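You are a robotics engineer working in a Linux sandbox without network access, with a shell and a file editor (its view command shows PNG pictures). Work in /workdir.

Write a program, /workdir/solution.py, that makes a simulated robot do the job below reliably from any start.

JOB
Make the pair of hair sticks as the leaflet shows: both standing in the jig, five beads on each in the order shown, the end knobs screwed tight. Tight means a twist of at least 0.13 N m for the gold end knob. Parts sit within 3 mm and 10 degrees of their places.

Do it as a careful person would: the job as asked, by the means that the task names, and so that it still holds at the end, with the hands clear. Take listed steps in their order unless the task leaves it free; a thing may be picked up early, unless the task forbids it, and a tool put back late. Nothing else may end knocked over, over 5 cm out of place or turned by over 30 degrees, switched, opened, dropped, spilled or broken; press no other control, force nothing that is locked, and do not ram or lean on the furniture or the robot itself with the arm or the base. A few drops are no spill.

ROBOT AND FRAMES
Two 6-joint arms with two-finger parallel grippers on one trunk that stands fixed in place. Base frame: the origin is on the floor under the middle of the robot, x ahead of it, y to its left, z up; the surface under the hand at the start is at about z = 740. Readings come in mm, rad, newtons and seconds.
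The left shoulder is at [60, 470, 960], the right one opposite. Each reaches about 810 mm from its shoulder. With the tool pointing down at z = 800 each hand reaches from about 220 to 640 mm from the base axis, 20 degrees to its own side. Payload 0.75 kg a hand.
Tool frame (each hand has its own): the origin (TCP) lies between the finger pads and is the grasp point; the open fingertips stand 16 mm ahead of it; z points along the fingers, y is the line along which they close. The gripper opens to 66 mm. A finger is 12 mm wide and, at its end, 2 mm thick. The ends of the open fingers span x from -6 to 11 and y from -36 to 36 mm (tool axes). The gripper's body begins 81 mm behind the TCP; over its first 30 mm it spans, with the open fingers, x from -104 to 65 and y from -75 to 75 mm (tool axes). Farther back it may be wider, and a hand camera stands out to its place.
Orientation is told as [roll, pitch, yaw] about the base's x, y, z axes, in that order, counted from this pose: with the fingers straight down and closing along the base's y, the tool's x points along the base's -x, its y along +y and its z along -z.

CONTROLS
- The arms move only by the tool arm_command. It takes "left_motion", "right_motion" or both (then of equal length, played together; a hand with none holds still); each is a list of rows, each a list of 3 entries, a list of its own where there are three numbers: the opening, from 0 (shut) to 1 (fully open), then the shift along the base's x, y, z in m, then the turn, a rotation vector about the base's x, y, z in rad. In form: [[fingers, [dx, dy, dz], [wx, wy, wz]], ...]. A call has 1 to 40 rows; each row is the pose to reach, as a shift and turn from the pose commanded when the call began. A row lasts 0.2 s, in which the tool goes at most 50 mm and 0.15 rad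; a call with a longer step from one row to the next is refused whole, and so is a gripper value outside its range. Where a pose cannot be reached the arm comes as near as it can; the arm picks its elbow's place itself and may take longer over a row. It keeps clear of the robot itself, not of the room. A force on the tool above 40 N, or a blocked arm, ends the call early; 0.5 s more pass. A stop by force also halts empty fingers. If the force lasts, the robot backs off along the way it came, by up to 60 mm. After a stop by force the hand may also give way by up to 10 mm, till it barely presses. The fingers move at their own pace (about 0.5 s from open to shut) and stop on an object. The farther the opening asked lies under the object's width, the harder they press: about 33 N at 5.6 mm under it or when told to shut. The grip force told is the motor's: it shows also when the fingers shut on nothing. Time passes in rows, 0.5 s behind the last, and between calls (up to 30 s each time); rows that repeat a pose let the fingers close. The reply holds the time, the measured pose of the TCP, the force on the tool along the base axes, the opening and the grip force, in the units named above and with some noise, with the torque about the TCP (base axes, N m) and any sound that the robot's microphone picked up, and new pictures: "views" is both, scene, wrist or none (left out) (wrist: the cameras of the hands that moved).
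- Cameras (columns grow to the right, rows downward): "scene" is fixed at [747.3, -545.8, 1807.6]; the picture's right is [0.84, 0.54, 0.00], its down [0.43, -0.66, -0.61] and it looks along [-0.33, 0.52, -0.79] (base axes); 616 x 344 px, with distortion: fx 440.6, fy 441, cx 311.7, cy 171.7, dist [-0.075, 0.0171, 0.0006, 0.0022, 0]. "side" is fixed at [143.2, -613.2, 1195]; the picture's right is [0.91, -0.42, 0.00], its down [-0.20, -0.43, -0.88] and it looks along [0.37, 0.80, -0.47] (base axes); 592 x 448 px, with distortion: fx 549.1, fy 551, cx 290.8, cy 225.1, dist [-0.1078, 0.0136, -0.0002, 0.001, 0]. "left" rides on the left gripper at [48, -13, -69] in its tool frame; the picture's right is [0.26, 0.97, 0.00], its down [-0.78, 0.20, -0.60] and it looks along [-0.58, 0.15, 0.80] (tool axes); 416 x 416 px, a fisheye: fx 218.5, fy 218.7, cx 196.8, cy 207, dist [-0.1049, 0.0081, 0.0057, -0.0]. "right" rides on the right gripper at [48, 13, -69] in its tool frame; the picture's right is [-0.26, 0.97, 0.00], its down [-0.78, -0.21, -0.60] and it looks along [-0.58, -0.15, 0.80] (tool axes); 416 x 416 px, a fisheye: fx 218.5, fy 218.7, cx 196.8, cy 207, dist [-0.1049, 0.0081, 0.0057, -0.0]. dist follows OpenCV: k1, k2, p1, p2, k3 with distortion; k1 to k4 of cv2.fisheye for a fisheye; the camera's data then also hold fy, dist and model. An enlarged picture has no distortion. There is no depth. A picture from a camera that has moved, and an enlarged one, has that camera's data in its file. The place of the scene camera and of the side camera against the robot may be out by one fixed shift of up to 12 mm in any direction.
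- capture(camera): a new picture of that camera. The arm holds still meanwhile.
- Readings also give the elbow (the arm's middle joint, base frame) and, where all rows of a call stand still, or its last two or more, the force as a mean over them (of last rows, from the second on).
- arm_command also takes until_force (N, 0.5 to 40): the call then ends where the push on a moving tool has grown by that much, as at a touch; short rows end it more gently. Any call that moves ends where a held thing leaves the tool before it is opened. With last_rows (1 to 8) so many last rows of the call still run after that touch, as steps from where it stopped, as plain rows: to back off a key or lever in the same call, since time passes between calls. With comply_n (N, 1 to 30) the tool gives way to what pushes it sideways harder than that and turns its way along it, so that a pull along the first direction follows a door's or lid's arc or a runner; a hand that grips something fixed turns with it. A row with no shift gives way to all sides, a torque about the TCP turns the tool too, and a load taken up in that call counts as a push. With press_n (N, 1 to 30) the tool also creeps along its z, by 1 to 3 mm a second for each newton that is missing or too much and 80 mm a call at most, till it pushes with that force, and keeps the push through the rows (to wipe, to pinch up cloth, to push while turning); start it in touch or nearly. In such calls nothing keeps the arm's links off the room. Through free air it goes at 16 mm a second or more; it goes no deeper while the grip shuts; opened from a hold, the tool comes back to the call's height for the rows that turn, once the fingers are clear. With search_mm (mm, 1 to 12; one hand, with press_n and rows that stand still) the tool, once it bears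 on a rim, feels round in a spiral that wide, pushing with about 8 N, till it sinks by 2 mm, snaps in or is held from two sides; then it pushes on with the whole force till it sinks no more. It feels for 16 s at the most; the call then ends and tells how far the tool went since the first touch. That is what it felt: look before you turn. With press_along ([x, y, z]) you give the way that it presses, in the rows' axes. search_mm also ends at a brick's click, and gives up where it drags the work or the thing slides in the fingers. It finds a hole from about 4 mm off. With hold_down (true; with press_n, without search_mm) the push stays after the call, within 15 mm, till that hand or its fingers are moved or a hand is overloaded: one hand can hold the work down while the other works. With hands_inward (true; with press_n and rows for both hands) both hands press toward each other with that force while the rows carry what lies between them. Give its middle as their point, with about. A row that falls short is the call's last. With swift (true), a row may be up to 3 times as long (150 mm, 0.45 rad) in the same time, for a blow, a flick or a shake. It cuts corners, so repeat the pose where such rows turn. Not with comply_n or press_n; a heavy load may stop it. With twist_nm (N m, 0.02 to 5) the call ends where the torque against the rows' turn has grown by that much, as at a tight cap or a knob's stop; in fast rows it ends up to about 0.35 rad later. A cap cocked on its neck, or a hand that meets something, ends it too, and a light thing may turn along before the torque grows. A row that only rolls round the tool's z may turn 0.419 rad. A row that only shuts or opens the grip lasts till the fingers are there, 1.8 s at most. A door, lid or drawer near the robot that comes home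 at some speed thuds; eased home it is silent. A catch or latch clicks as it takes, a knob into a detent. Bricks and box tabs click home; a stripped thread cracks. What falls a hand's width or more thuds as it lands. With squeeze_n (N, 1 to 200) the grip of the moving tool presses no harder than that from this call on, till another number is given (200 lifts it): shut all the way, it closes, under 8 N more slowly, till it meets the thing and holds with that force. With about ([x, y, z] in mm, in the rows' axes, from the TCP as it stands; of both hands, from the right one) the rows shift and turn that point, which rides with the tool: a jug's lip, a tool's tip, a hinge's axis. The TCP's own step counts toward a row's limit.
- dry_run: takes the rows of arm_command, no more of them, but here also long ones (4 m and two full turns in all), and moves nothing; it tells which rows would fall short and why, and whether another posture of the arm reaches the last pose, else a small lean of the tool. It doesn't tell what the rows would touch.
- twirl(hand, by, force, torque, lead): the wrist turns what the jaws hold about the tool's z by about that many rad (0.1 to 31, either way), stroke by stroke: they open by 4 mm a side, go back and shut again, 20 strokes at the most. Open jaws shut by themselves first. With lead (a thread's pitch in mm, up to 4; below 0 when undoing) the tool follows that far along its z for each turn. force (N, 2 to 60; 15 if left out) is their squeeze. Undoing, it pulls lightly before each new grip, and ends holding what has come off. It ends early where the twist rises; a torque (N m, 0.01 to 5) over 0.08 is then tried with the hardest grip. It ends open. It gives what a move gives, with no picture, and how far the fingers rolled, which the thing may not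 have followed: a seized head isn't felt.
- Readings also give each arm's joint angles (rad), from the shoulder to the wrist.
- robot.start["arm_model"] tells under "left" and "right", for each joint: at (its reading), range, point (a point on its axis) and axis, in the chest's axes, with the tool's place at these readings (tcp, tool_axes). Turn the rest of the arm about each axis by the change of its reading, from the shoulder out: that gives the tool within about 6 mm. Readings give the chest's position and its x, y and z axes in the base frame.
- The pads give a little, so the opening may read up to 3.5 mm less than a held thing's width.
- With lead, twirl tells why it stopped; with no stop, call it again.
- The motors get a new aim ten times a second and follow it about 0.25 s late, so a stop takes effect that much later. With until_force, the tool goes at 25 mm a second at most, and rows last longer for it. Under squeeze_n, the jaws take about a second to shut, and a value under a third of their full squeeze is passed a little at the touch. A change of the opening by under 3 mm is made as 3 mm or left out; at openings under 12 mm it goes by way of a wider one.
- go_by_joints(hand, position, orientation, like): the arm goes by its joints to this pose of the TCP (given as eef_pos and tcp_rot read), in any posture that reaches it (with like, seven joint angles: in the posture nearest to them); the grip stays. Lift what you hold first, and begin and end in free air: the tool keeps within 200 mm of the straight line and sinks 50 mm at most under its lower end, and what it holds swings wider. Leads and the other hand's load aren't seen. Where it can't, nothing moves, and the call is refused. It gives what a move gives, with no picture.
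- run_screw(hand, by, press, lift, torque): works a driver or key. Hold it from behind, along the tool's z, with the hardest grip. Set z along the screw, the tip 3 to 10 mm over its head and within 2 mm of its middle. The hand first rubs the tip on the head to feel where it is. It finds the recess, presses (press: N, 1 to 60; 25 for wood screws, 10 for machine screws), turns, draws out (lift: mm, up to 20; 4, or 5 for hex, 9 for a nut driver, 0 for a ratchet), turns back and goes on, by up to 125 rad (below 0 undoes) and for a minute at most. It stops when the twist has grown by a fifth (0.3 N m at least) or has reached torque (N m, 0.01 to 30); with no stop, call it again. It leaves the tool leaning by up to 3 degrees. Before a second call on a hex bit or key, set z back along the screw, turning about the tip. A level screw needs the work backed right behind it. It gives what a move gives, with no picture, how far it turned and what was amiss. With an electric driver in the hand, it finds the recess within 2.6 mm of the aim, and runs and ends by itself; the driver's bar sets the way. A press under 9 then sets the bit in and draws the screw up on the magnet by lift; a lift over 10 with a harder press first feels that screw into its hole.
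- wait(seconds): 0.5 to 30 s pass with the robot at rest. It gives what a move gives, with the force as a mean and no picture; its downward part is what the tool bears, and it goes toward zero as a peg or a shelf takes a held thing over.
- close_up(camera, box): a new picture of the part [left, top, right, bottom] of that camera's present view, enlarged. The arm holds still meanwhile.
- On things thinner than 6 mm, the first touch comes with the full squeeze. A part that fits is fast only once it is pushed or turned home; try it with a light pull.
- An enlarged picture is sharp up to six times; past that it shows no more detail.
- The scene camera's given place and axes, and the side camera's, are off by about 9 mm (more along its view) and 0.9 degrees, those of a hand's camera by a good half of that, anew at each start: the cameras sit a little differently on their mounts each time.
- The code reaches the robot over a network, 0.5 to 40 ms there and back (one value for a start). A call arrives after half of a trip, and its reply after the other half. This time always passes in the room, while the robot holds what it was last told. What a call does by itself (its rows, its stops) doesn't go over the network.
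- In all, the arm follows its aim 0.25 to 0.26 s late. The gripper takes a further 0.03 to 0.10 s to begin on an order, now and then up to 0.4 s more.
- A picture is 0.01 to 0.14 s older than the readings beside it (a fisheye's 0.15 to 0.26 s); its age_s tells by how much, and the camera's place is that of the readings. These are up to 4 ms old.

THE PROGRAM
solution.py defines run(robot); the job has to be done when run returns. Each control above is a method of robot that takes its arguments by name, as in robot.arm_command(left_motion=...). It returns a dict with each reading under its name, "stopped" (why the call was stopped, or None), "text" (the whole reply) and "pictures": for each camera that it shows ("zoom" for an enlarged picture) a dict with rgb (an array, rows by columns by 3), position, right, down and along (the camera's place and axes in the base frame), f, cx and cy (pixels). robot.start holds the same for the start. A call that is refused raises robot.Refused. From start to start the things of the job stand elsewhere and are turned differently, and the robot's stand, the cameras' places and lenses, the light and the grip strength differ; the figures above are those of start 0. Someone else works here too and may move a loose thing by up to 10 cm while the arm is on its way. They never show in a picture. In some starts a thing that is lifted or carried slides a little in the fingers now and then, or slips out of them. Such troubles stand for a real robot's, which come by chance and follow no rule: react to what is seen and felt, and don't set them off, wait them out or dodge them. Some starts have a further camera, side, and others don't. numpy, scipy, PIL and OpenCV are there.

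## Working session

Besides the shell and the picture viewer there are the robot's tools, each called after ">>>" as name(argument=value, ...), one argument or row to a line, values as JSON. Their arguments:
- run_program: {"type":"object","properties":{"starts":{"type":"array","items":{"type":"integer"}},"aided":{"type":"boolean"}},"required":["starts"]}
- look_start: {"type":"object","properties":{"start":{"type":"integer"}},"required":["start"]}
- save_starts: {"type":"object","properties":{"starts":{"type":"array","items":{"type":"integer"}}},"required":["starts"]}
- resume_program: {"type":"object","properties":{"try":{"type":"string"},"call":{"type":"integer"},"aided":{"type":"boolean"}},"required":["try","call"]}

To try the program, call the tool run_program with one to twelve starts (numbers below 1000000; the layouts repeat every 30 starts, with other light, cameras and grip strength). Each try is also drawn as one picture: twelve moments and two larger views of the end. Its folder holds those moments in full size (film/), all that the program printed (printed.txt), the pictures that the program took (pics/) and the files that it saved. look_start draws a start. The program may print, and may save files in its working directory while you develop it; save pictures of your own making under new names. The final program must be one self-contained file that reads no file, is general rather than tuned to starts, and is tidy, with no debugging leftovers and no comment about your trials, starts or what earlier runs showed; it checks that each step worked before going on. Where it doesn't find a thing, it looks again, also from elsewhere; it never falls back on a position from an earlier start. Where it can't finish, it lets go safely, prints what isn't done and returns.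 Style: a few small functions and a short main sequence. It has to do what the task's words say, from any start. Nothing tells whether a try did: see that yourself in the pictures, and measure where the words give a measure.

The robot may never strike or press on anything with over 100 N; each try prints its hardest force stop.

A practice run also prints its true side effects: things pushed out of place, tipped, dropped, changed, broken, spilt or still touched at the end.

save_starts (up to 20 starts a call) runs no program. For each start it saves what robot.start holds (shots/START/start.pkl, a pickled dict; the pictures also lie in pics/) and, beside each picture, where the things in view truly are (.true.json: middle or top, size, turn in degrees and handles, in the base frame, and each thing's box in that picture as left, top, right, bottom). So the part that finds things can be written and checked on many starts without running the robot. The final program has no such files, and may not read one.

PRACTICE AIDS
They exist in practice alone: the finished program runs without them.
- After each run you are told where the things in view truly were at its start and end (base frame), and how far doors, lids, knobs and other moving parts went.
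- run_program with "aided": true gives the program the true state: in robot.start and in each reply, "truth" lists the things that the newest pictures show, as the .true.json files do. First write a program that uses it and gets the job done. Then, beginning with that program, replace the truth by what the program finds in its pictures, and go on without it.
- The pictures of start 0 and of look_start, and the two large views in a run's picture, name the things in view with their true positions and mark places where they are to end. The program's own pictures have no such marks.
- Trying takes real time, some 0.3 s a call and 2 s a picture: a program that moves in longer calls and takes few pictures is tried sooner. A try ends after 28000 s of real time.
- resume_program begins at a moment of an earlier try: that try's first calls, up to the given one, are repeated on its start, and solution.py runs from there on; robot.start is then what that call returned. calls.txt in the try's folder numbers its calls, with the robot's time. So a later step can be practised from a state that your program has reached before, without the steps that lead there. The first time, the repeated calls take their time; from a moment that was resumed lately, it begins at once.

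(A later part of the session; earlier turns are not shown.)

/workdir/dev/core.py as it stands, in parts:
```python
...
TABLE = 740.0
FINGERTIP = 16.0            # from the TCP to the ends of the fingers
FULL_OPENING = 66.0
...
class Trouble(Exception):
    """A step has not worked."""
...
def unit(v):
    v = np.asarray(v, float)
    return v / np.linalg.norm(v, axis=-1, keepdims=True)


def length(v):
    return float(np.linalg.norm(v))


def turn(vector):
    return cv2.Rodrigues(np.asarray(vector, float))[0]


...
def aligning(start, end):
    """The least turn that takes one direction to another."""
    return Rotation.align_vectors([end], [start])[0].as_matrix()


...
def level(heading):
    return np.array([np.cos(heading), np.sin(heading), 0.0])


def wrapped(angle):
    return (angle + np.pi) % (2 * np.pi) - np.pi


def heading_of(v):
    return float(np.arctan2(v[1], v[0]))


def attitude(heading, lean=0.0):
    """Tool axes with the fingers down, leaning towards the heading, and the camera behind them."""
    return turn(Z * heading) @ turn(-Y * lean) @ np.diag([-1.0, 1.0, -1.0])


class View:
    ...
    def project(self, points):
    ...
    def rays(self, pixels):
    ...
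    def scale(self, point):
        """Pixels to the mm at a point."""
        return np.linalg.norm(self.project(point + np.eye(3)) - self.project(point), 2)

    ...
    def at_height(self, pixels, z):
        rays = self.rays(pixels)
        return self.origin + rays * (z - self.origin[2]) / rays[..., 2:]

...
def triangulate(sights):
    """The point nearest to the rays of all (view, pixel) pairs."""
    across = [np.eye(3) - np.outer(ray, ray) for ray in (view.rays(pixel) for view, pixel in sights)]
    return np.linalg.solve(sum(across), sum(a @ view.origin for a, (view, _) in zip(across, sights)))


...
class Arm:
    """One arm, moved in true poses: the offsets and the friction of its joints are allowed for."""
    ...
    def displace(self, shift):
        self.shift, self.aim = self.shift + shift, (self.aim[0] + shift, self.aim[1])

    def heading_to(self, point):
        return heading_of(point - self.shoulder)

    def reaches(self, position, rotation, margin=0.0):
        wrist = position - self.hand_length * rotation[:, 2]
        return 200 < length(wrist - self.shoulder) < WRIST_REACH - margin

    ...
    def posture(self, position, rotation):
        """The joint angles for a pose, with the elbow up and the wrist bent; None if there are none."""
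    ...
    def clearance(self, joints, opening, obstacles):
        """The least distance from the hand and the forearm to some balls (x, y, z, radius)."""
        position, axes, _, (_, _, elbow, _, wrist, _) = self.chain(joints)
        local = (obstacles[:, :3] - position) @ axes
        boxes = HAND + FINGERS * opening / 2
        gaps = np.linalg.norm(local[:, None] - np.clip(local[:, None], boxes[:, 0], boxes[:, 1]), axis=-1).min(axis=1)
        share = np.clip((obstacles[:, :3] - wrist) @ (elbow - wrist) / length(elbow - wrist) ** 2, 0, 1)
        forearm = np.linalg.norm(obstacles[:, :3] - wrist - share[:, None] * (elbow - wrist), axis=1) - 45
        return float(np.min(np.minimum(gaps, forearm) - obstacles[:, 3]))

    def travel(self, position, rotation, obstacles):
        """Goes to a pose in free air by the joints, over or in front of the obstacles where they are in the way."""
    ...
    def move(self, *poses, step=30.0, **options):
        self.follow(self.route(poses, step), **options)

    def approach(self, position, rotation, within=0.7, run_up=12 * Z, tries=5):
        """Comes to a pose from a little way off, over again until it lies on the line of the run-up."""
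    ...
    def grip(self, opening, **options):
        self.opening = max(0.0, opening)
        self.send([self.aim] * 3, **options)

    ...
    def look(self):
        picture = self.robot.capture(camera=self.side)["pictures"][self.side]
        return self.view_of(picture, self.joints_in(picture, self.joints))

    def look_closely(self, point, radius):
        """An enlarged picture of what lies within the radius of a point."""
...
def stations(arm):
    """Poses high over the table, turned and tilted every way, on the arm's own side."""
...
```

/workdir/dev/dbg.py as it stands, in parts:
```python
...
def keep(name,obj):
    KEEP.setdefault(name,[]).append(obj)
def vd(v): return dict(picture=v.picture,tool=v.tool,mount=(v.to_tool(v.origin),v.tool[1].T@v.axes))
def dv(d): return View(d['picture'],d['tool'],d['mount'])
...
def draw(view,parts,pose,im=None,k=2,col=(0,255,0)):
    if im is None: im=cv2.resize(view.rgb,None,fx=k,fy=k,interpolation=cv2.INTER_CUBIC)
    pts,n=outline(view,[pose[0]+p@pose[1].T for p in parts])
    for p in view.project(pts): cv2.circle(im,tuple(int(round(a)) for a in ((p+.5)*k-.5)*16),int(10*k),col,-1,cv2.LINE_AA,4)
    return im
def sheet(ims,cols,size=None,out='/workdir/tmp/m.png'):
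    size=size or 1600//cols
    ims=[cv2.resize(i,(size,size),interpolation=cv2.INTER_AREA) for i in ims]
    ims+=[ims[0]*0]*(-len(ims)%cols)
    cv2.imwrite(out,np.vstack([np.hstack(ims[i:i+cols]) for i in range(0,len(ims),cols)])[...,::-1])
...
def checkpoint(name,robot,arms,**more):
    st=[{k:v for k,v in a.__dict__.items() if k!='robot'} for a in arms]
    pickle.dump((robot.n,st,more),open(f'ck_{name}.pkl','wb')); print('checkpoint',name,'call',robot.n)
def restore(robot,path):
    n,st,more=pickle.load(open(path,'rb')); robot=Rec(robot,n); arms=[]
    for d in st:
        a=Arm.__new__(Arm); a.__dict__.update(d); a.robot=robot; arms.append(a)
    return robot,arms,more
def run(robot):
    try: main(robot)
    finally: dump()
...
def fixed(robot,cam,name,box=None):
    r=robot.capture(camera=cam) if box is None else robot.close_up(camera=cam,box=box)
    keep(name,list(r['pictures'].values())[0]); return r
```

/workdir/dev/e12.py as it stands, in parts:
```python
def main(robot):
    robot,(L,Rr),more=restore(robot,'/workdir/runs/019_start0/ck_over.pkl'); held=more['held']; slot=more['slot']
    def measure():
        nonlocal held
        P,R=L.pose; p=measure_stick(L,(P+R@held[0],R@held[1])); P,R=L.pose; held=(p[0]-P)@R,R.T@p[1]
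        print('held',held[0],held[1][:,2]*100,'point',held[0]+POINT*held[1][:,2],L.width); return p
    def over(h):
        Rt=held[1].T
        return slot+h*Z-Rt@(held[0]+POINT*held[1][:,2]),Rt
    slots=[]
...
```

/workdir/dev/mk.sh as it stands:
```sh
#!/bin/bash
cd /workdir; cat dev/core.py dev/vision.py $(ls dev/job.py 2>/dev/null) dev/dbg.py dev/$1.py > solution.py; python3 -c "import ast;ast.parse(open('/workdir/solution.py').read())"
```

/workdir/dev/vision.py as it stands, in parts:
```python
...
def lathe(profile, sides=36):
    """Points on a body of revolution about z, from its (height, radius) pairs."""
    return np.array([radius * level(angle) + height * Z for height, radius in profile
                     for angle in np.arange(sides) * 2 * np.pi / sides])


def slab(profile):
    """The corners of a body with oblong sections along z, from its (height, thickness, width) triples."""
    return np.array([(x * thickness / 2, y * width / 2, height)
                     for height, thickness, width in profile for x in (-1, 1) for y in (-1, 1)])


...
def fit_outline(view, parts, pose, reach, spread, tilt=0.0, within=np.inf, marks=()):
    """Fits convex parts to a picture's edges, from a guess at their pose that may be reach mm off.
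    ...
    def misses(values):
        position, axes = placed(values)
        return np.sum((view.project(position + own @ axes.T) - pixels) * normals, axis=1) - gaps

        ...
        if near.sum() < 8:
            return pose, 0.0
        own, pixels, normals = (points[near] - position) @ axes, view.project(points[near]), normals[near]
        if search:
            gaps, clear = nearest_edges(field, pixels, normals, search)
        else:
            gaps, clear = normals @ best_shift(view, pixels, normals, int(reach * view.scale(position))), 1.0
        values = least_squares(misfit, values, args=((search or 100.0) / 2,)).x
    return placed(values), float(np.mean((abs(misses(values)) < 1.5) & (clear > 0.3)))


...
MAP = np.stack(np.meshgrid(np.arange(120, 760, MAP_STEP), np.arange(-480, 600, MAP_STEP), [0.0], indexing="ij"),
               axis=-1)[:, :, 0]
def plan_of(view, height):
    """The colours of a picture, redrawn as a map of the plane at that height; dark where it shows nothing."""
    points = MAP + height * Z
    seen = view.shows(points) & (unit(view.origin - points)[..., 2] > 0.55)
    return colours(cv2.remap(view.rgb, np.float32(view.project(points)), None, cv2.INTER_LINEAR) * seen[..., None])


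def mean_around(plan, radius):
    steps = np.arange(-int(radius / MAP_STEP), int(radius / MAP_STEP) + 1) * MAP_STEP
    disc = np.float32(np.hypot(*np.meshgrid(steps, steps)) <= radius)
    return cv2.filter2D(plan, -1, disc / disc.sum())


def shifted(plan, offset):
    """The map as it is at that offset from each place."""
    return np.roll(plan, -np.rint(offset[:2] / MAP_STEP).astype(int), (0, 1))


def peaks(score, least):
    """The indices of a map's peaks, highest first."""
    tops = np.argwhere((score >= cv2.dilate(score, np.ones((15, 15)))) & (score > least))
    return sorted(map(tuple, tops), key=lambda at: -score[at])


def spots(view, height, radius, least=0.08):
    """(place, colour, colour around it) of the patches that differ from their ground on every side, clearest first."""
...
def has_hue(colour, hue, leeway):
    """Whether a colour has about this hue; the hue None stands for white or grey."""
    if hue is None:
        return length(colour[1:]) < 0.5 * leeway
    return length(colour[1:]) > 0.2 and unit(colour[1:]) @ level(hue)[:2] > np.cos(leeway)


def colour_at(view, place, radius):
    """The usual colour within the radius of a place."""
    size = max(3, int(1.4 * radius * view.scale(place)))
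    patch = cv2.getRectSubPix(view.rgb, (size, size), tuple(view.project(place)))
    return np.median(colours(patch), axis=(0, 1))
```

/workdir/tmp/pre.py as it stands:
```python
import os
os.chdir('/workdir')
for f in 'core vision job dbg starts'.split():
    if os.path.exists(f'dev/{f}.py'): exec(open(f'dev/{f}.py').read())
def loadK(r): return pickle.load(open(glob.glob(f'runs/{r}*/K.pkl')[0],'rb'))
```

```bash
cd /workdir && cp dev/job.py dev/job_old.py && cat > dev/job.py <<'E'


# ---------------------------------------------------------------- the things

Kind = namedtuple("Kind", "name hue height width body hole")


def turned_part(name, hue, profile, mirrored=True):
    """A bead or knob, from its hue and its (height over its middle, radius) pairs."""
    profile = np.array(profile + [(-height, radius) for height, radius in profile] * mirrored, float)
    top, radius = profile.max(axis=0)
    return Kind(name, hue, 2 * top, 2 * radius, [lathe(profile)], [lathe([(top - 0.4, 2.5)])] * mirrored)


GOLD, WOOD = -1.25, -1.05
BEADS = [turned_part("gold spacer", GOLD, [(3.9, 7.5), (4.5, 7.0)]),
         turned_part("pink bead", 0.53, [(0, 9), (4.2, 8.7), (6.4, 7.3), (7, 6.3)]),
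         turned_part("white bead", None, [(2.8, 10), (6.2, 8.3), (8, 6.4)]),
         turned_part("teal bead", 3.12, [(3.8, 9), (7, 6.2)]),
         turned_part("purple bead", 1.05, [(4.2, 8), (5.5, 7.0)])]
KNOB = turned_part("end knob", GOLD, [(-9, 7.6), (-8.5, 8.1), (0.4, 8.1), (3.4, 6.6), (6, 5), (7.7, 3.6), (8.7, 1.9),
                                      (9, 0.5)], mirrored=False)

POINT, COLLAR_TOP, PIN_TIP = -120.6, 2.5, 73.4      # along a stick, from the middle of its collar
STICK = [slab([(-2.5, 4.2, 10.5), (-93, 4.2, 10.5), (POINT + 0.8, 2.5, 3.4), (POINT, 1.5, 2.4)]),
         lathe([(-2.5, 6.1), (-1.5, 7.1), (COLLAR_TOP, 7.1)]), lathe([(COLLAR_TOP, 1.8), (65.6, 1.8)], 16),
         lathe([(65.6, 2), (70.6, 2), (PIN_TIP - 0.5, 0.8), (PIN_TIP, 0.3)], 16)]
SLOT = [slab([(0, 5.9, 11.8)])]
JIG_TOP, SLOT_PITCH = TABLE + 79, 80.0
SEATED = 45.1               # from a slot to the collar of a stick that stands in it
UPRIGHT = np.eye(3)


def along(pose, height):
    return pose[0] + height * pose[1][:, 2]


def lying(heading):
    """Axes with z level along the heading and x upright."""
    return np.column_stack([-Z, np.cross(level(heading), -Z), level(heading)])


def tilt_of(pose):
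    return float(np.arccos(np.clip(pose[1][2, 2], -1, 1)))


class Bench:
    """The two arms and the jig between them."""

    def __init__(self, robot):
        self.left, self.right = Arm(robot, "left"), Arm(robot, "right")
        self.slots = np.zeros((0, 3))

    @property
    def jig(self):
        return self.slots.mean(axis=0)

    @property
    def obstacles(self):
        """Balls (x, y, z, radius) that take in the jig and whatever may stand in it."""
        sticks = [(*slot[:2], z, 10) for slot in self.slots for z in np.arange(JIG_TOP, JIG_TOP + 125, 12)]
        block = [(*place[:2], z, 28) for place in (*self.slots, *[self.jig] * bool(sticks)) for z in (TABLE + 25, JIG_TOP - 22)]
        return np.array(sticks + block + [(0, 0, 0, 1)], float)

    def use(self, arm):
        """Clears the way for one arm by parking the other."""
        self.park(self.right if arm is self.left else self.left)
        return arm

    def park(self, arm):
        if length(arm.position - stations(arm)[0][0]) > 30:
            arm.travel(*stations(arm)[0], self.obstacles)

    def nearer(self, place):
        return min(self.left, self.right, key=lambda arm: length(place - arm.shoulder))


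# ---------------------------------------------------------------- finding things

def look_at(bench, arm, place, aside=0.0):
    """A picture with the place well clear of the fingers, from above all that stands on the table."""
    arm.opening = FULL_OPENING
    for lean in np.arange(0.0, 1.0, 0.1):
        rotation = attitude(arm.heading_to(place), lean)
        ray = turn(rotation[:, 0] * aside) @ rotation @ (-0.15, 0, 1)
        position = place + ray * (TABLE + 310 - place[2]) / ray[2] - rotation @ arm.mount[0]
        joints = arm.posture(position, rotation)
        if joints is not None and arm.clearance(joints, FULL_OPENING, bench.obstacles) > 15:
            bench.use(arm).travel(position, rotation, bench.obstacles)
            return arm.look()
    raise Trouble(f"the {arm.side} arm cannot look at {np.round(place)}")


def search(bench, first):
    """Arms and their pictures: of the likeliest place, and then of the rest of the table."""
    grid = [np.array([x, y, TABLE]) for x in (300, 480) for y in range(-400, 401, 160)]
    for place in [np.r_[first[:2], TABLE], *sorted(grid, key=lambda place: length(place - first))]:
        arm = bench.nearer(place)
        try:
            yield arm, look_at(bench, arm, place)
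        except Trouble:
            continue


def slot_pairs(view):
    """Pairs of dark marks on wood that lie as the jig's slots do, the right one first."""
    marks = [place for place, colour, ground in spots(view, JIG_TOP, 4.0, 0.25)
             if colour[0] < ground[0] and has_hue(ground, WOOD, 0.5)]
    return [np.array([a, b]) for a, b in itertools.permutations(marks, 2) if length(b - a - SLOT_PITCH * Y) < 9]


def sight_slot(arm, slot, reach):
    """Finds a slot in an enlarged picture; returns the view and the pixel."""
    view = arm.look_closely(slot, reach + 9)
    (place, _), share = fit_outline(view, SLOT, (slot, UPRIGHT), reach, np.array([reach, reach, 3.0]))
    note('slot', view, SLOT, (place, UPRIGHT), share)
    if share < 0.6:
        raise Trouble("a slot of the jig is not where it should be")
    return view, view.project(place)


def measure_slots(bench, arm, guesses):
    """Both slots, as one arm reckons them from two sides."""
    sights = []
    for aside in (-0.22, 0.22):
        look_at(bench, arm, guesses.mean(axis=0), aside)
        sights.append([sight_slot(arm, guess, 22.0) for guess in guesses])
    slots = np.array([triangulate(pair) for pair in zip(*sights)])
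    if length(slots[1] - slots[0] - SLOT_PITCH * Y) > 8 or abs(slots[0, 2] - JIG_TOP) > 25:
        raise Trouble("these are not the slots of the jig")
    return slots


def find_jig(bench):
    """Finds the slots, and makes both arms agree on where they are."""
    for _, view in search(bench, np.array([450.0, 120.0, TABLE])):
        for guesses in slot_pairs(view)[:3]:
            try:
                slots = measure_slots(bench, bench.left, guesses)
                rise = (JIG_TOP - slots[:, 2].mean()) * Z
                bench.left.displace(rise)
                bench.slots = slots + rise
                bench.right.displace(np.mean(bench.slots - measure_slots(bench, bench.right, bench.slots), axis=0))
                return
            except Trouble:
                bench.slots = np.zeros((0, 3))
    raise Trouble("the jig is not to be seen")


def stick_sightings(view):
    """Poses of what looks like a lying stick, a dark shaft with a bright pin, the likeliest first."""
    height, headings = TABLE + 24, np.arange(90) * np.pi / 45
    plan = plan_of(view, height)
    dark, silver = -plan[..., 0] / 0.3, (plan[..., 2] + 0.6 * plan[..., 0]) / 0.2

    def ridge(layer, heading, start, end):
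        proud = np.clip(layer - np.maximum(*(shifted(layer, s * level(heading + np.pi / 2)) for s in (-9, 9))), 0, 1)
        return np.mean([shifted(proud, step * level(heading)) for step in np.linspace(start, end, 12)], axis=0)

    scores = np.array([ridge(dark, h, -112, -4) * (ridge(silver, h, 4, 70) - ridge(dark, h, 4, 70)) for h in headings])
    return [(MAP[at] + height * Z, lying(headings[scores[:, at[0], at[1]].argmax()]))
            for at in peaks(scores.max(axis=0), 0.25)]


def sight_stick(arm, pose, height, reach=6.0):
    """Finds one place on a stick in an enlarged picture; returns the view and the pixel."""
    view = arm.look_closely(along(pose, height), reach + 8)
    (place, _), share = fit_outline(view, [part - height * Z for part in STICK], (along(pose, height), pose[1]),
                                    reach, reach, within=9.0)
    note('stick', view, STICK, (place - height * pose[1][:, 2], pose[1]), share)
    if share < 0.4:
        raise Trouble("the stick is not where it should be")
    return view, view.project(place)


def measure_stick(arm, pose, reach=6.0):
    """A stick's pose from the directions in which its point, its collar and the tip of its pin are seen."""
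    heights = POINT, 0.0, PIN_TIP
    sights = [sight_stick(arm, pose, height, reach) for height in heights]

    def placed(values):
        return pose[0] + values[:3], turn(values[3:]) @ pose[1]

    def misfit(values):
        return np.hstack([np.cross(along(placed(values), height) - view.origin, view.rays(pixel))
                          for height, (view, pixel) in zip(heights, sights)] + [values[:3] / 50, values[3:] / 100])

    return placed(least_squares(misfit, np.zeros(6)).x)


def find_stick(bench):
    for arm, view in search(bench, bench.jig + 220 * Y):
        for guess in stick_sightings(view)[:3]:
            try:
                return measure_stick(arm, guess, 12.0)
            except Trouble:
                continue
    raise Trouble("no loose stick is to be seen")


def fit_part(view, kind, pose, reach, spread, tilt):
    """The pose of a bead or knob in a picture, and how well it fits; not at all if the colour is wrong."""
    pose, share = fit_outline(view, kind.body, pose, reach, spread, tilt, marks=kind.hole)
    return pose, share * has_hue(colour_at(view, pose[0], kind.width / 2), kind.hue, 0.45)


def identify(arm, kind, place, reach):
    """Fits a bead or knob, standing or lying any way, to what is near a place."""
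    view, spread = arm.look_closely(place, reach + 14), np.array([reach, reach, 5.0])
    pose, share = fit_part(view, kind, (place, UPRIGHT), reach, spread, 0.0)
    if 0 < share < 0.85:
        others = [fit_part(view, kind, (pose[0], turn(level(heading) * tilt)), 3.0, spread, 0.3)
                  for tilt in (0.5, np.pi / 2) for heading in np.arange(6) * np.pi / 3]
        pose, share = max([(pose, share)] + [(other, fit - 0.1) for other, fit in others], key=lambda pair: pair[1])
    note(kind.name, view, kind.body, pose, share)
    return pose, share


def loose_parts(bench, view):
    """(place, colour) of whatever is as small as a bead and lies in front of the leaflet."""
    return [(place, colour) for place, colour, ground in spots(view, TABLE + 11, 8.5)
            if place[0] < bench.jig[0] + 150 and (has_hue(ground, WOOD, 0.5) or has_hue(ground, None, 0.4))
            and ground[0] > 4.2 and (length(colour[1:]) > length(ground[1:]) + 0.1 or colour[0] > ground[0] + 0.1)]


def find_part(bench, kind, near):
    """The pose of a loose bead or knob, and the obstacles round it."""
    for arm, view in search(bench, near):
        parts = loose_parts(bench, view)
        fits = [identify(arm, kind, place, 6.0) for place, colour in parts[:20] if has_hue(colour, kind.hue, 0.4)]
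        pose, share = max(fits, key=lambda fit: fit[1], default=(None, 0))
        if share > 0.6:
            return pose, np.vstack([bench.obstacles] + [(*place, 9) for place, _ in parts if length(place - pose[0]) > 14])
    raise Trouble(f"no loose {kind.name} is to be seen")


# ---------------------------------------------------------------- handling

def in_tool(arm, pose):
    return (pose[0] - arm.position) @ arm.rotation, arm.rotation.T @ pose[1]


def in_base(arm, held):
    return arm.position + arm.rotation @ held[0], arm.rotation @ held[1]


def carrying(held, place, rotation):
    """The tool's pose that puts a held thing's middle at a place."""
    return place - rotation @ held[0], rotation


def shift_by(arm, shift, step=8.0):
    arm.move((arm.position + shift, arm.rotation), step=step, learn=0.0)


def check_grip(arm, width, name):
    if not width - 5 < arm.width < width + 2.5:
        raise Trouble(f"the {name} is not in the {arm.side} hand")


def ease_in(arm, position, rotation, depth):
    """Lowers a held thing from just over an opening; where it meets the rim, tries again a little aside."""
    ahead = unit(np.cross(rotation[:, 1], Z))
    for forward, sideways in ((0, 0), (1, 0), (-1, 0), (2, 0), (-2, 0), (0, 1), (0, -1), (3, 0), (-3, 0)):
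        over = position + 1.3 * (forward * ahead + sideways * rotation[:, 1])
        arm.approach(over + 4 * Z, rotation)
        arm.move((over - depth * Z, rotation), step=3.0, learn=0.0)
        say('ease', forward, sideways, arm.position - over + depth * Z, arm.force, arm.width)
        if arm.position[2] < over[2] - depth + 4.5:
            return over
    shift_by(arm, (depth + 15) * Z)
    raise Trouble("it does not go in")


# ---------------------------------------------------------------- sticks

def stick_in_hand(arm, held):
    check_grip(arm, 10.5, "stick")
    return in_tool(arm, measure_stick(arm, in_base(arm, held)))


def take_stick(bench):
    """Takes a lying stick by the edges of its shaft; returns its pose in the tool."""
    pose, arm = find_stick(bench), bench.use(bench.left)

    def grasp(rise):
        place = along(pose, -28)
        return np.r_[place[:2], max(place[2] + 2, TABLE + 19) + rise], attitude(heading_of(pose[1][:, 2]), -0.45)

    arm.opening = 30.0
    arm.travel(*grasp(60), bench.obstacles)
    arm.move(grasp(28))
    pose = measure_stick(arm, pose, 10.0)
    arm.approach(*grasp(0))
    held = in_tool(arm, pose)
    arm.grip(0)
    shift_by(arm, 30 * Z)
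    return stick_in_hand(arm, held)


def gauge_slot(bench, slot):
    """A slot as the left arm reckons it in the posture in which it inserts a stick."""
    arm, sights = bench.use(bench.left), []
    arm.opening = FULL_OPENING
    for sideways in (30, -30):
        arm.travel(slot + (-45, sideways, 75), attitude(0, 1.12), bench.obstacles)
        sights.append(sight_slot(arm, slot, 7.0))
    return triangulate(sights)


def insert_stick(bench, slot):
    arm, slot = bench.left, gauge_slot(bench, slot)
    say('slot', slot)
    held = take_stick(bench)

    def point_at(rise):
        return carrying(held, slot + (rise - POINT) * Z, held[1].T)

    shift_by(arm, 130 * Z, step=20.0)
    arm.travel(point_at(40)[0] - 70 * X, point_at(40)[1], bench.obstacles)
    for rise in (30, 10):
        arm.move(point_at(rise))
        held = stick_in_hand(arm, held)
    view, pixel = sight_slot(arm, slot, 5.0)
    slot = view.at_height(pixel, slot[2])
    say('slot', slot, 'held', held[0], held[1][:, 2])
    position, rotation = point_at(0)
    over = ease_in(arm, position, rotation, 10.0)
    arm.move((over - 68 * Z, rotation), step=4.0, learn=0.0)
    say('down', arm.position - over, arm.force)
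    arm.grip(25)
    shift_by(arm, -40 * X)
    view, pixel = sight_stick(arm, (slot + SEATED * Z, UPRIGHT), 0.0, 10.0)
    collar = triangulate([(view, pixel)] * 1) if 0 else None
    shift_by(arm, -50 * X, step=20.0)


# ---------------------------------------------------------------- beads

def grasp_of(kind, pose, rotation):
    """The tool's pose that grips a bead or knob with the fingertips just off the ground."""
    lean = np.arcsin(-rotation[2, 0])
    rise = kind.height / 2 if tilt_of(pose) < 0.8 else kind.width / 2
    off_ground = 3.0 if kind is KNOB else 1.5
    across = 4 * np.sin(lean)
    ahead = FINGERTIP - (rise - off_ground - 6 * abs(np.sin(lean)) + across * np.sin(lean)) / np.cos(lean)
    return pose[0] - rotation @ (across, 0, ahead), rotation


def best_attitude(arm, poses, opening, obstacles):
    """Of some poses of the tool, the first that leaves the most room; None if none is reached with room enough."""
    best, most = None, 2.0
    for position, rotation in poses:
        postures = [arm.posture(position + rise * Z, rotation) for rise in (0, 45)]
        if all(joints is not None for joints in postures):
            room = min(10.0, *(arm.clearance(joints, opening, obstacles) for joints in postures))
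            if room > most + 1:
                best, most = rotation, room
            if most >= 9:
                break
    return best


def attitudes(arm, place, leans):
    return [attitude(arm.heading_to(place) + swing * side, lean)
            for swing in np.arange(0, 1.6, 0.3) for lean in leans for side in (1, -1)]


def plan_grasp(arm, kind, pose, rotations, obstacles):
    return best_attitude(arm, [grasp_of(kind, pose, rotation) for rotation in rotations], kind.width + 14, obstacles)


def part_in_hand(arm, kind, held):
    """Looks how a bead or knob sits between the fingers."""
    check_grip(arm, kind.width, kind.name)
    pose = in_base(arm, held)
    view = arm.look_closely(pose[0], 18)
    pose, share = fit_part(view, kind, pose, 4.0, 1.5, 0.05)
    note('held', view, kind.body, pose, share)
    if share < 0.4:
        raise Trouble(f"the {kind.name} has shifted in the {arm.side} hand")
    say('held', held[0], in_tool(arm, pose)[0], pose[1][:, 2], round(share, 2), arm.width)
    return in_tool(arm, pose)


def take_part(bench, arm, kind, pose, rotation, obstacles):
    """Grips a bead or knob and lifts it; returns its pose in the tool."""
    bench.use(arm).opening = kind.width + 14
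    arm.travel(grasp_of(kind, pose, rotation)[0] + 45 * Z, rotation, obstacles)
    for rise, reach in ((14, 10.0), (0, 4.0)):
        seen, share = identify(arm, kind, pose[0], reach)
        say('seen', seen[0], round(tilt_of(seen), 2), round(share, 2))
        if share < 0.55 or abs(tilt_of(seen) - tilt_of(pose)) > 0.4:
            raise Trouble(f"the {kind.name} is no longer where it was")
        pose = seen
        position = grasp_of(kind, pose, rotation)[0]
        arm.move((position + rise * Z, rotation), step=8.0) if rise else arm.approach(position, rotation, within=0.9)
    held = in_tool(arm, pose)
    say('at', arm.position - position, held[0])
    arm.grip(0)
    check_grip(arm, kind.width, kind.name)
    shift_by(arm, 40 * Z)
    return part_in_hand(arm, kind, (held[0] * (1, 0, 1), held[1]))


def bare_places(bench, arm):
    """Places in front of the jig where the table is bare, the handiest first."""
    handiest = np.r_[bench.jig[:2], TABLE] - (110, 20, 0)
    plan = plan_of(look_at(bench, arm, handiest), TABLE)
    wood = np.median(plan[np.linalg.norm(MAP[..., :2] - handiest[:2], axis=-1) < 60], axis=0)
    other = np.float32(np.linalg.norm((mean_around(plan, 4.0) - wood) * (0.4, 1, 1), axis=-1) > 0.13)
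    places = MAP[::8, ::8][mean_around(other, 40.0)[::8, ::8] < 0.002] + TABLE * Z
    return sorted((place for place in places if place[0] < bench.jig[0] - 80), key=lambda place: length(place - handiest))[:60]


def bring(bench, kind, pose, obstacles, leans):
    """Puts a bead or knob where the left hand can take it at one of these leans; returns its pose there."""
    arm = bench.nearer(pose[0])
    rotation = plan_grasp(arm, kind, pose, attitudes(arm, pose[0], (0.3, 0.45, 0.15, 0.6)), obstacles)
    if rotation is None:
        raise Trouble(f"there is no room to grip the {kind.name}")
    lean = np.arcsin(-rotation[2, 0])
    for place in bare_places(bench, arm):
        goal = place + kind.height / 2 * Z, UPRIGHT
        setting = plan_grasp(arm, kind, goal, attitudes(arm, place, [lean]), obstacles)
        if setting is not None and plan_grasp(bench.left, kind, goal, attitudes(bench.left, place, leans), obstacles) is not None:
            break
    else:
        raise Trouble(f"there is no place to put the {kind.name}")
    held = take_part(bench, arm, kind, pose, rotation, obstacles)
    arm.travel(*carrying(held, goal[0] + 45 * Z, setting), obstacles)
    held = part_in_hand(arm, kind, held)
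    arm.approach(*carrying(held, goal[0] + 0.5 * Z, setting), within=2.0)
    say('put', in_base(arm, held)[0] - goal[0], arm.force)
    arm.grip(kind.width + 14)
    shift_by(arm, 45 * Z)
    pose, share = identify(arm, kind, goal[0], 8.0)
    say('staged', pose[0], round(tilt_of(pose), 2), round(share, 2))
    return pose


def fetch(bench, kind, near, leans):
    """Gets a bead or knob upright into the left hand, at one of these leans; returns its pose in the tool."""
    pose, obstacles = find_part(bench, kind, near)
    say('found', kind.name, pose[0], round(tilt_of(pose), 2))
    for _ in range(3):
        rotation = plan_grasp(bench.left, kind, pose, attitudes(bench.left, pose[0], leans), obstacles)
        if rotation is not None and tilt_of(pose) < 0.15:
            return take_part(bench, bench.left, kind, pose, rotation, obstacles)
        pose = bring(bench, kind, pose, obstacles, leans)
    raise Trouble(f"the {kind.name} will not stand where the left hand can take it")


def leans_over(arm, place):
    """The leans at which the hand has some play high over a place."""
    return [lean for lean in (0.3, 0.45, 0.6)
            if arm.reaches(place + 65 * Z, attitude(arm.heading_to(place), lean), 14.0)]


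def line_up(bench, kind, held, slot):
    """Brings a held bead or knob over a pin; returns the tool's pose with its underside on the pin's tip."""
    arm, stick, sights = bench.left, (slot + SEATED * Z, UPRIGHT), []
    tip = along(stick, PIN_TIP)
    rotation = turn(Z * wrapped(arm.heading_to(tip) - heading_of(arm.rotation[:, 1]) + np.pi / 2)) @ arm.rotation
    for sideways in (22, -22, 0):
        position = carrying(held, tip + (kind.height / 2 + 22) * Z, rotation)[0] + sideways * rotation[:, 1]
        arm.move((position, rotation), step=10.0) if sights else arm.travel(position + 12 * Z, rotation, bench.obstacles)
        sights.append(sight_stick(arm, stick, PIN_TIP, 8.0))
    tip = triangulate(sights)
    say('tip', tip, tip - along(stick, PIN_TIP), [round(length(np.cross(tip - v.origin, v.rays(p))), 2) for v, p in sights])
    held = part_in_hand(arm, kind, held)
    rotation = aligning(rotation @ held[1][:, 2], Z) @ rotation
    return carrying(held, tip + kind.height / 2 * Z, rotation), tip


def thread_bead(bench, slot, index):
    arm, kind = bench.left, BEADS[index]
    held = fetch(bench, kind, bench.jig - (40, 240, 0), leans_over(arm, slot + (SEATED + PIN_TIP) * Z))
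    (position, rotation), tip = line_up(bench, kind, held, slot)
    over = ease_in(arm, position, rotation, 11.0)
    drop = PIN_TIP - COLLAR_TOP - sum(bead.height for bead in BEADS[:index])
    arm.move((over - min(drop - 2, 45) * Z, rotation), step=5.0, learn=0.0)
    say('down', arm.position - over, arm.force, arm.width)
    arm.grip(kind.width + 14)
    arm.move((over + 25 * Z, rotation), step=8.0, learn=0.0)
    place = tip - (drop - kind.height / 2) * Z
    view = arm.look_closely(place, 22)
    pose, share = fit_part(view, kind, (place, UPRIGHT), 6.0, np.array([1.0, 1.0, 4.0]), 0.0)
    note('on', view, kind.body, pose, share)
    say('on pin', pose[0] - place, round(share, 2))
E
cat >> dev/dbg.py <<'E'
def note(name,view,parts,pose,share): keep('notes',(name,vd(view),parts,pose,share))
def say(*a): print(*[np.round(x,2) if isinstance(x,(float,np.floating)) else x for x in a],flush=True)
def notes_sheet(K,sel,cols=6,size=None):
    ims=[]
    for i in sel:
        name,v,parts,pose,share=K['notes'][i]; v=dv(v)
        try: im=draw(v,parts,pose,k=1)
        except Exception: im=v.rgb.copy()
        cv2.putText(im,f'{i} {name} {share:.2f}',(5,30),0,1,(255,255,0),2); ims.append(im)
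    sheet(ims,cols,size)
def save(name,robot,bench,**more): checkpoint(name,robot,[bench.left,bench.right],slots=bench.slots,**more)
def resume(robot,path):
    robot,(L,R),more=restore(robot,'/workdir/runs/'+path); b=Bench.__new__(Bench); b.left,b.right=L,R; b.slots=more.get('slots',np.zeros((0,3)))
    for a in (L,R):
        if not hasattr(a,'shift'): a.shift=np.zeros(3)
    return robot,b,more
E
sed -i 's/    try: main(robot)/    try: main(robot)/' dev/dbg.py
cat > dev/e13.py <<'E'
def main(robot):
    robot,b,more=resume(robot,'016_start0/ck_cal.pkl')
    find_jig(b); say(b.slots,b.left.shift,b.right.shift); save('jig',robot,b)
    for slot in b.slots: insert_stick(b,slot)
    b.park(b.left); save('sticks',robot,b); fixed(robot,'side','side')
    thread_bead(b,b.slots[0],0)
    b.park(b.left); save('b1',robot,b); fixed(robot,'side','side')
E
dev/mk.sh e13
```

```text
(no output)
```

>>> resume_program(
  try="016_start0",
  call=59,
)

```text
start 0: the program crashed; ended at 139 s after 22 calls; force stops 0; side effects: none; picture: runs/022_start0/film.png
truly, at the start (base frame, mm): brown hair stick middle [388.0, 302.0, 764.0], turned 0.0 degrees; gold spacer bead middle [402.0, -141.0, 748.0], turned -116.0 degrees; pink barrel bead middle [398.0, -37.0, 751.0], turned -116.0 degrees; white pearl bead middle [426.0, -205.0, 752.0], turned -116.0 degrees; teal faceted bead middle [422.0, -100.0, 751.0], turned -116.0 degrees; purple drum bead middle [337.0, -160.0, 749.0], turned -116.0 degrees; brown hair stick middle [436.0, 302.0, 764.0], turned 0.0 degrees; gold spacer bead middle [488.0, -81.0, 748.0], turned -116.0 degrees; pink barrel bead middle [382.0, -182.0, 751.0], turned -116.0 degrees; white pearl bead middle [378.0, -78.0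, 752.0], turned -116.0 degrees; teal faceted bead middle [357.0, -119.0, 751.0], turned -116.0 degrees; purple drum bead middle [467.0, -122.0, 749.0], turned -116.0 degrees; gold end knob middle [539.0, 323.0, 757.0], turned -91.0 degrees; gold end knob middle [537.0, 277.0, 757.0], turned -90.0 degrees; orange barrel bead middle [443.0, -59.0, 751.0], turned -116.0 degrees; bead tray middle [412.0, -121.0, 744.0], turned -116.0 degrees
truly, at the end (base frame, mm): brown hair stick middle [388.0, 302.0, 764.0], turned 0.0 degrees; gold spacer bead middle [402.0, -141.0, 748.0], turned -116.0 degrees; pink barrel bead middle [398.0, -37.0, 751.0], turned -116.0 degrees; white pearl bead middle [426.0, -205.0, 752.0], turned -116.0 degrees; teal faceted bead middle [422.0, -100.0, 751.0], turned -116.0 degrees; purple drum bead middle [337.0, -160.0, 749.0], turned -116.0 degrees; brown hair stick middle [436.0, 302.0, 764.0], turned 0.0 degrees; gold spacer bead middle [488.0, -81.0, 748.0], turned -116.0 degrees; pink barrel bead middle [382.0, -182.0, 751.0], turned -116.0 degrees; white pearl bead middle [378.0, -78.0, 752.0], turned -116.0 degrees; teal faceted bead middle [357.0, -119.0, 751.0], turned -116.0 degrees; purple drum bead middle [467.0, -122.0, 749.0], turned -116.0 degrees; gold end knob middle [539.0, 323.0, 757.0], turned -91.0 degrees; gold end knob middle [537.0, 277.0, 757.0], turned -90.0 degrees; orange barrel bead middle [443.0, -59.0, 751.0], turned -116.0 degrees; bead tray middle [412.0, -121.0, 744.0], turned -116.0 degrees
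solution.py:664: RuntimeWarning: Mean of empty slice.
  return self.slots.mean(axis=0)
  ret = um.true_divide(
[[467.38  27.83 818.72]
 [468.98 107.73 819.28]] [0.   0.   0.39] [-16.76  -1.6   -3.31]
checkpoint jig call 78
Traceback (most recent call last):
  File "solution.py", line 1143, in run
    try: main(robot)
         ~~~~^^^^^^^
  File "solution.py", line 1170, in main
    for slot in b.slots: insert_stick(b,slot)
                         ~~~~~~~~~~~~^^^^^^^^
  File "solution.py", line 920, in insert_stick
    arm, slot = bench.left, gauge_slot(bench, slot)
                            ~~~~~~~~~~^^^^^^^^^^^^^
  File "solution.py", line 915, in gauge_slot
    sights.append(sight_slot(arm, slot, 7.0))
                  ~~~~~~~~~~^^^^^^^^^^^^^^^^
  File "solution.py", line 726, in sight_slot
    raise Trouble("a slot of the jig is not where it should be")
<run_path>.Trouble: a slot of the jig is not where it should be
```

```bash
cd /workdir && python3 -c "
exec(open('/workdir/tmp/pre.py').read())
K=loadK('022'); print(len(K['notes'])); notes_sheet(K,range(len(K['notes'])),5,300)"; wc -l dev/{core,vision,job}.py
```

```text
9
  444 dev/core.py
  164 dev/vision.py
  490 dev/job.py
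 1098 total
```

View /workdir/tmp/m.png

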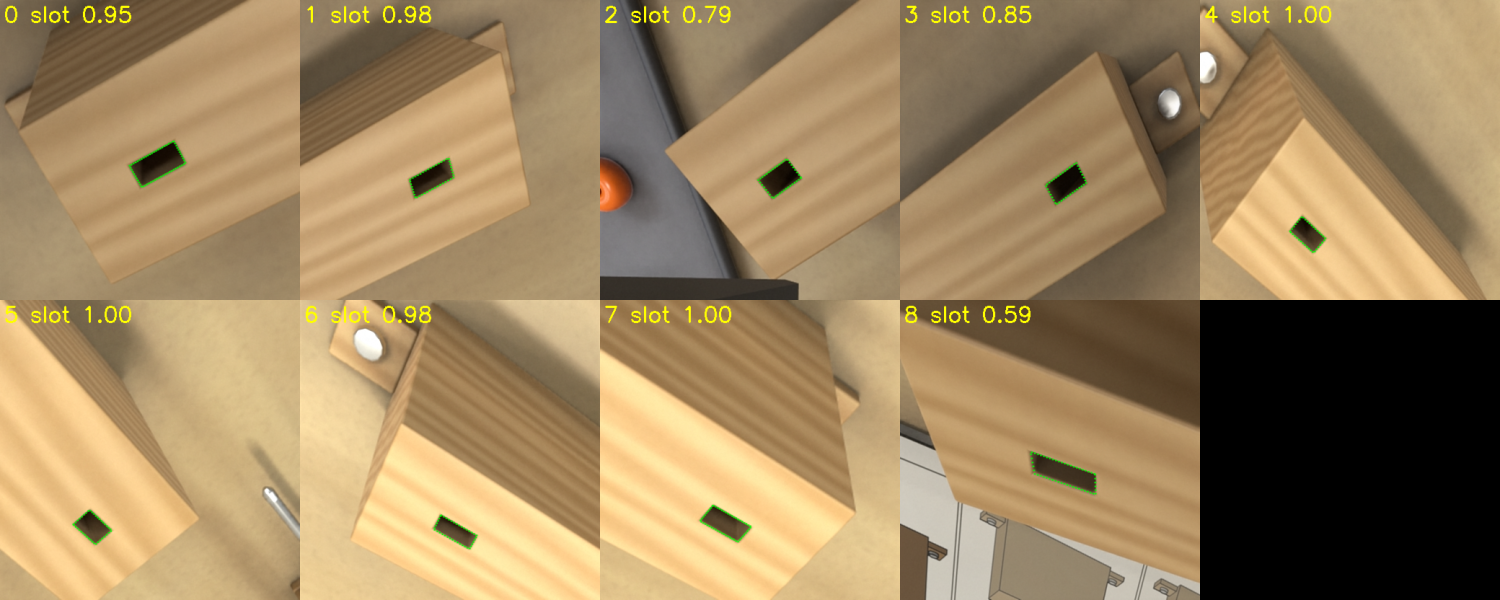

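```bash
cd /workdir && python3 - <<'E'
p='dev/vision.py'; s=open(p).read()
s=s.replace("return placed(values), float(np.mean((abs(misses(values)) < 1.5) & (clear > 0.3)))","return placed(values), float(np.mean((abs(misses(values)) < 1 + 0.1 * view.scale(position)) & (clear > 0.3)))")
open(p,'w').write(s)
p='dev/job.py'; s=open(p).read()
s=s.replace('''        sticks = [(*slot[:2], z, 10) for slot in self.slots for z in np.arange(JIG_TOP, JIG_TOP + 125, 12)]
        block = [(*place[:2], z, 28) for place in (*self.slots, *[self.jig] * bool(sticks)) for z in (TABLE + 25, JIG_TOP - 22)]
        return np.array(sticks + block + [(0, 0, 0, 1)], float)
''','''        sticks = [(*slot[:2], z, 10) for slot in self.slots for z in np.arange(JIG_TOP, JIG_TOP + 125, 12)]
        block = [(x, y + aside, z, 28) for x, y, _ in self.slots for aside in (-5, 5, 0)
                 for z in (TABLE + 25, JIG_TOP - 22)]
        return np.reshape(sticks + block, (-1, 4))
''').replace("for x, y, _ in self.slots for aside in (-5, 5, 0)\n                 for z","for x, y, _ in self.slots for aside in (0,)\n                 for z")
s=s.replace('''        block = [(x, y + aside, z, 28) for x, y, _ in self.slots for aside in (0,)
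                 for z in (TABLE + 25, JIG_TOP - 22)]
''','''        block = [(*(a + b)[:2] / 2, z, 28) for a in self.slots for b in self.slots for z in (TABLE + 25, JIG_TOP - 22)]
''')
open(p,'w').write(s)
p='dev/core.py'; s=open(p).read()
s=s.replace("return float(np.min(np.minimum(gaps, forearm) - obstacles[:, 3]))","return float(np.min(np.minimum(gaps, forearm) - obstacles[:, 3], initial=1000))")
open(p,'w').write(s)
E
cat > dev/e13.py <<'E'
def main(robot):
    robot,b,more=resume(robot,'022_start0/ck_jig.pkl')
    for slot in b.slots: insert_stick(b,slot)
    b.park(b.left); save('sticks',robot,b); fixed(robot,'side','side')
    thread_bead(b,b.slots[0],0)
    b.park(b.left); save('b1',robot,b); fixed(robot,'side','side')
E
dev/mk.sh e13
```

```text
(no output)
```

>>> resume_program(
  try="022_start0",
  call=78,
)

```text
start 0: the program crashed; ended at 332 s after 117 calls; force stops 0; side effects: none; picture: runs/023_start0/film.png
truly, at the start (base frame, mm): brown hair stick middle [388.0, 302.0, 764.0], turned 0.0 degrees; gold spacer bead middle [402.0, -141.0, 748.0], turned -116.0 degrees; pink barrel bead middle [398.0, -37.0, 751.0], turned -116.0 degrees; white pearl bead middle [426.0, -205.0, 752.0], turned -116.0 degrees; teal faceted bead middle [422.0, -100.0, 751.0], turned -116.0 degrees; purple drum bead middle [337.0, -160.0, 749.0], turned -116.0 degrees; brown hair stick middle [436.0, 302.0, 764.0], turned 0.0 degrees; gold spacer bead middle [488.0, -81.0, 748.0], turned -116.0 degrees; pink barrel bead middle [382.0, -182.0, 751.0], turned -116.0 degrees; white pearl bead middle [378.0, -78.0, 752.0], turned -116.0 degrees; teal faceted bead middle [357.0, -119.0, 751.0], turned -116.0 degrees; purple drum bead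 middle [467.0, -122.0, 749.0], turned -116.0 degrees; gold end knob middle [539.0, 323.0, 757.0], turned -91.0 degrees; gold end knob middle [537.0, 277.0, 757.0], turned -90.0 degrees; orange barrel bead middle [443.0, -59.0, 751.0], turned -116.0 degrees; bead tray middle [412.0, -121.0, 744.0], turned -116.0 degrees
truly, at the end (base frame, mm): brown hair stick middle [472.0, 41.0, 841.0], turned 90.0 degrees; gold spacer bead middle [416.0, 23.0, 744.0], turned -97.0 degrees; pink barrel bead middle [398.0, -37.0, 751.0], turned -116.0 degrees; white pearl bead middle [426.0, -205.0, 752.0], turned -116.0 degrees; teal faceted bead middle [422.0, -100.0, 751.0], turned -116.0 degrees; purple drum bead middle [337.0, -160.0, 749.0], turned -116.0 degrees; brown hair stick middle [472.0, 120.0, 841.0], turned 90.0 degrees; gold spacer bead middle [488.0, -81.0, 748.0], turned -116.0 degrees; pink barrel bead middle [382.0, -182.0, 751.0], turned -116.0 degrees; white pearl bead middle [378.0, -78.0, 752.0], turned -116.0 degrees; teal faceted bead middle [357.0, -119.0, 751.0], turned -116.0 degrees; purple drum bead middle [467.0, -122.0, 749.0], turned -116.0 degrees; gold end knob middle [539.0, 323.0, 757.0], turned -91.0 degrees; gold end knob middle [537.0, 277.0, 757.0], turned -90.0 degrees; orange barrel bead middle [443.0, -59.0, 751.0], turned -116.0 degrees; bead tray middle [412.0, -121.0, 744.0], turned -116.0 degrees
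slot [466.76  27.94 817.81]
slot [466.6   27.68 817.81] held [-25.1    0.6  -11.21] [-0.9   0.   -0.43]
ease 0 0 [0.03 0.7  0.27] [ 0.2  0.3 -1.4] 9.8
down [ -0.32  -0.21 -64.85] [-2.3  0.6  0.5]
slot [467.53 107.55 819.19]
slot [467.93 107.57 819.19] held [-25.95   0.64  -9.81] [-0.9   0.   -0.43]
ease 0 0 [-0.24  0.07 -0.65] [-1.1  1.2 -1.9] 9.8
down [  0.11   0.58 -67.78] [-0.3  1.5 -1.6]
checkpoint sticks call 168
found gold spacer [ 395.25 -152.01  748.69] 0.31
seen [ 394.1  -152.32  744.44] 0.0 0.93
seen [ 394.72 -151.53  746.17] 0.0 0.9
at [0.55 0.44 0.51] [ 2.06  0.06 14.62]
held [ 2.06  0.   14.62] [ 1.75  0.32 15.22] [-0.01  0.01  1.  ] 0.9 13.8
held [ 1.75  0.32 15.22] [ 1.57  0.   16.29] [-0.02  0.02  1.  ] 0.84 13.8
put [0.78 0.69 1.59] [ 1.4  2.9 -1.1]
staged [359.79  47.73 741.46] 0.0 0.86
seen [359.83  58.42 739.98] 0.0 0.02
Traceback (most recent call last):
  File "solution.py", line 1143, in run
    try: main(robot)
         ~~~~^^^^^^^
  File "solution.py", line 1171, in main
    thread_bead(b,b.slots[0],0)
    ~~~~~~~~~~~^^^^^^^^^^^^^^^^
  File "solution.py", line 1086, in thread_bead
    held = fetch(bench, kind, bench.jig - (40, 240, 0), leans_over(arm, slot + (SEATED + PIN_TIP) * Z))
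  File "solution.py", line 1057, in fetch
    return take_part(bench, bench.left, kind, pose, rotation, obstacles)
  File "solution.py", line 1002, in take_part
    raise Trouble(f"the {kind.name} is no longer where it was")
<run_path>.Trouble: the gold spacer is no longer where it was
```

```bash
cd /workdir && python3 -c "
exec(open('/workdir/tmp/pre.py').read())
K=loadK('023'); n=len(K['notes']); print(n); notes_sheet(K,list(range(2,15))+list(range(n-11,n)),6,266)"
```

```text
47
```

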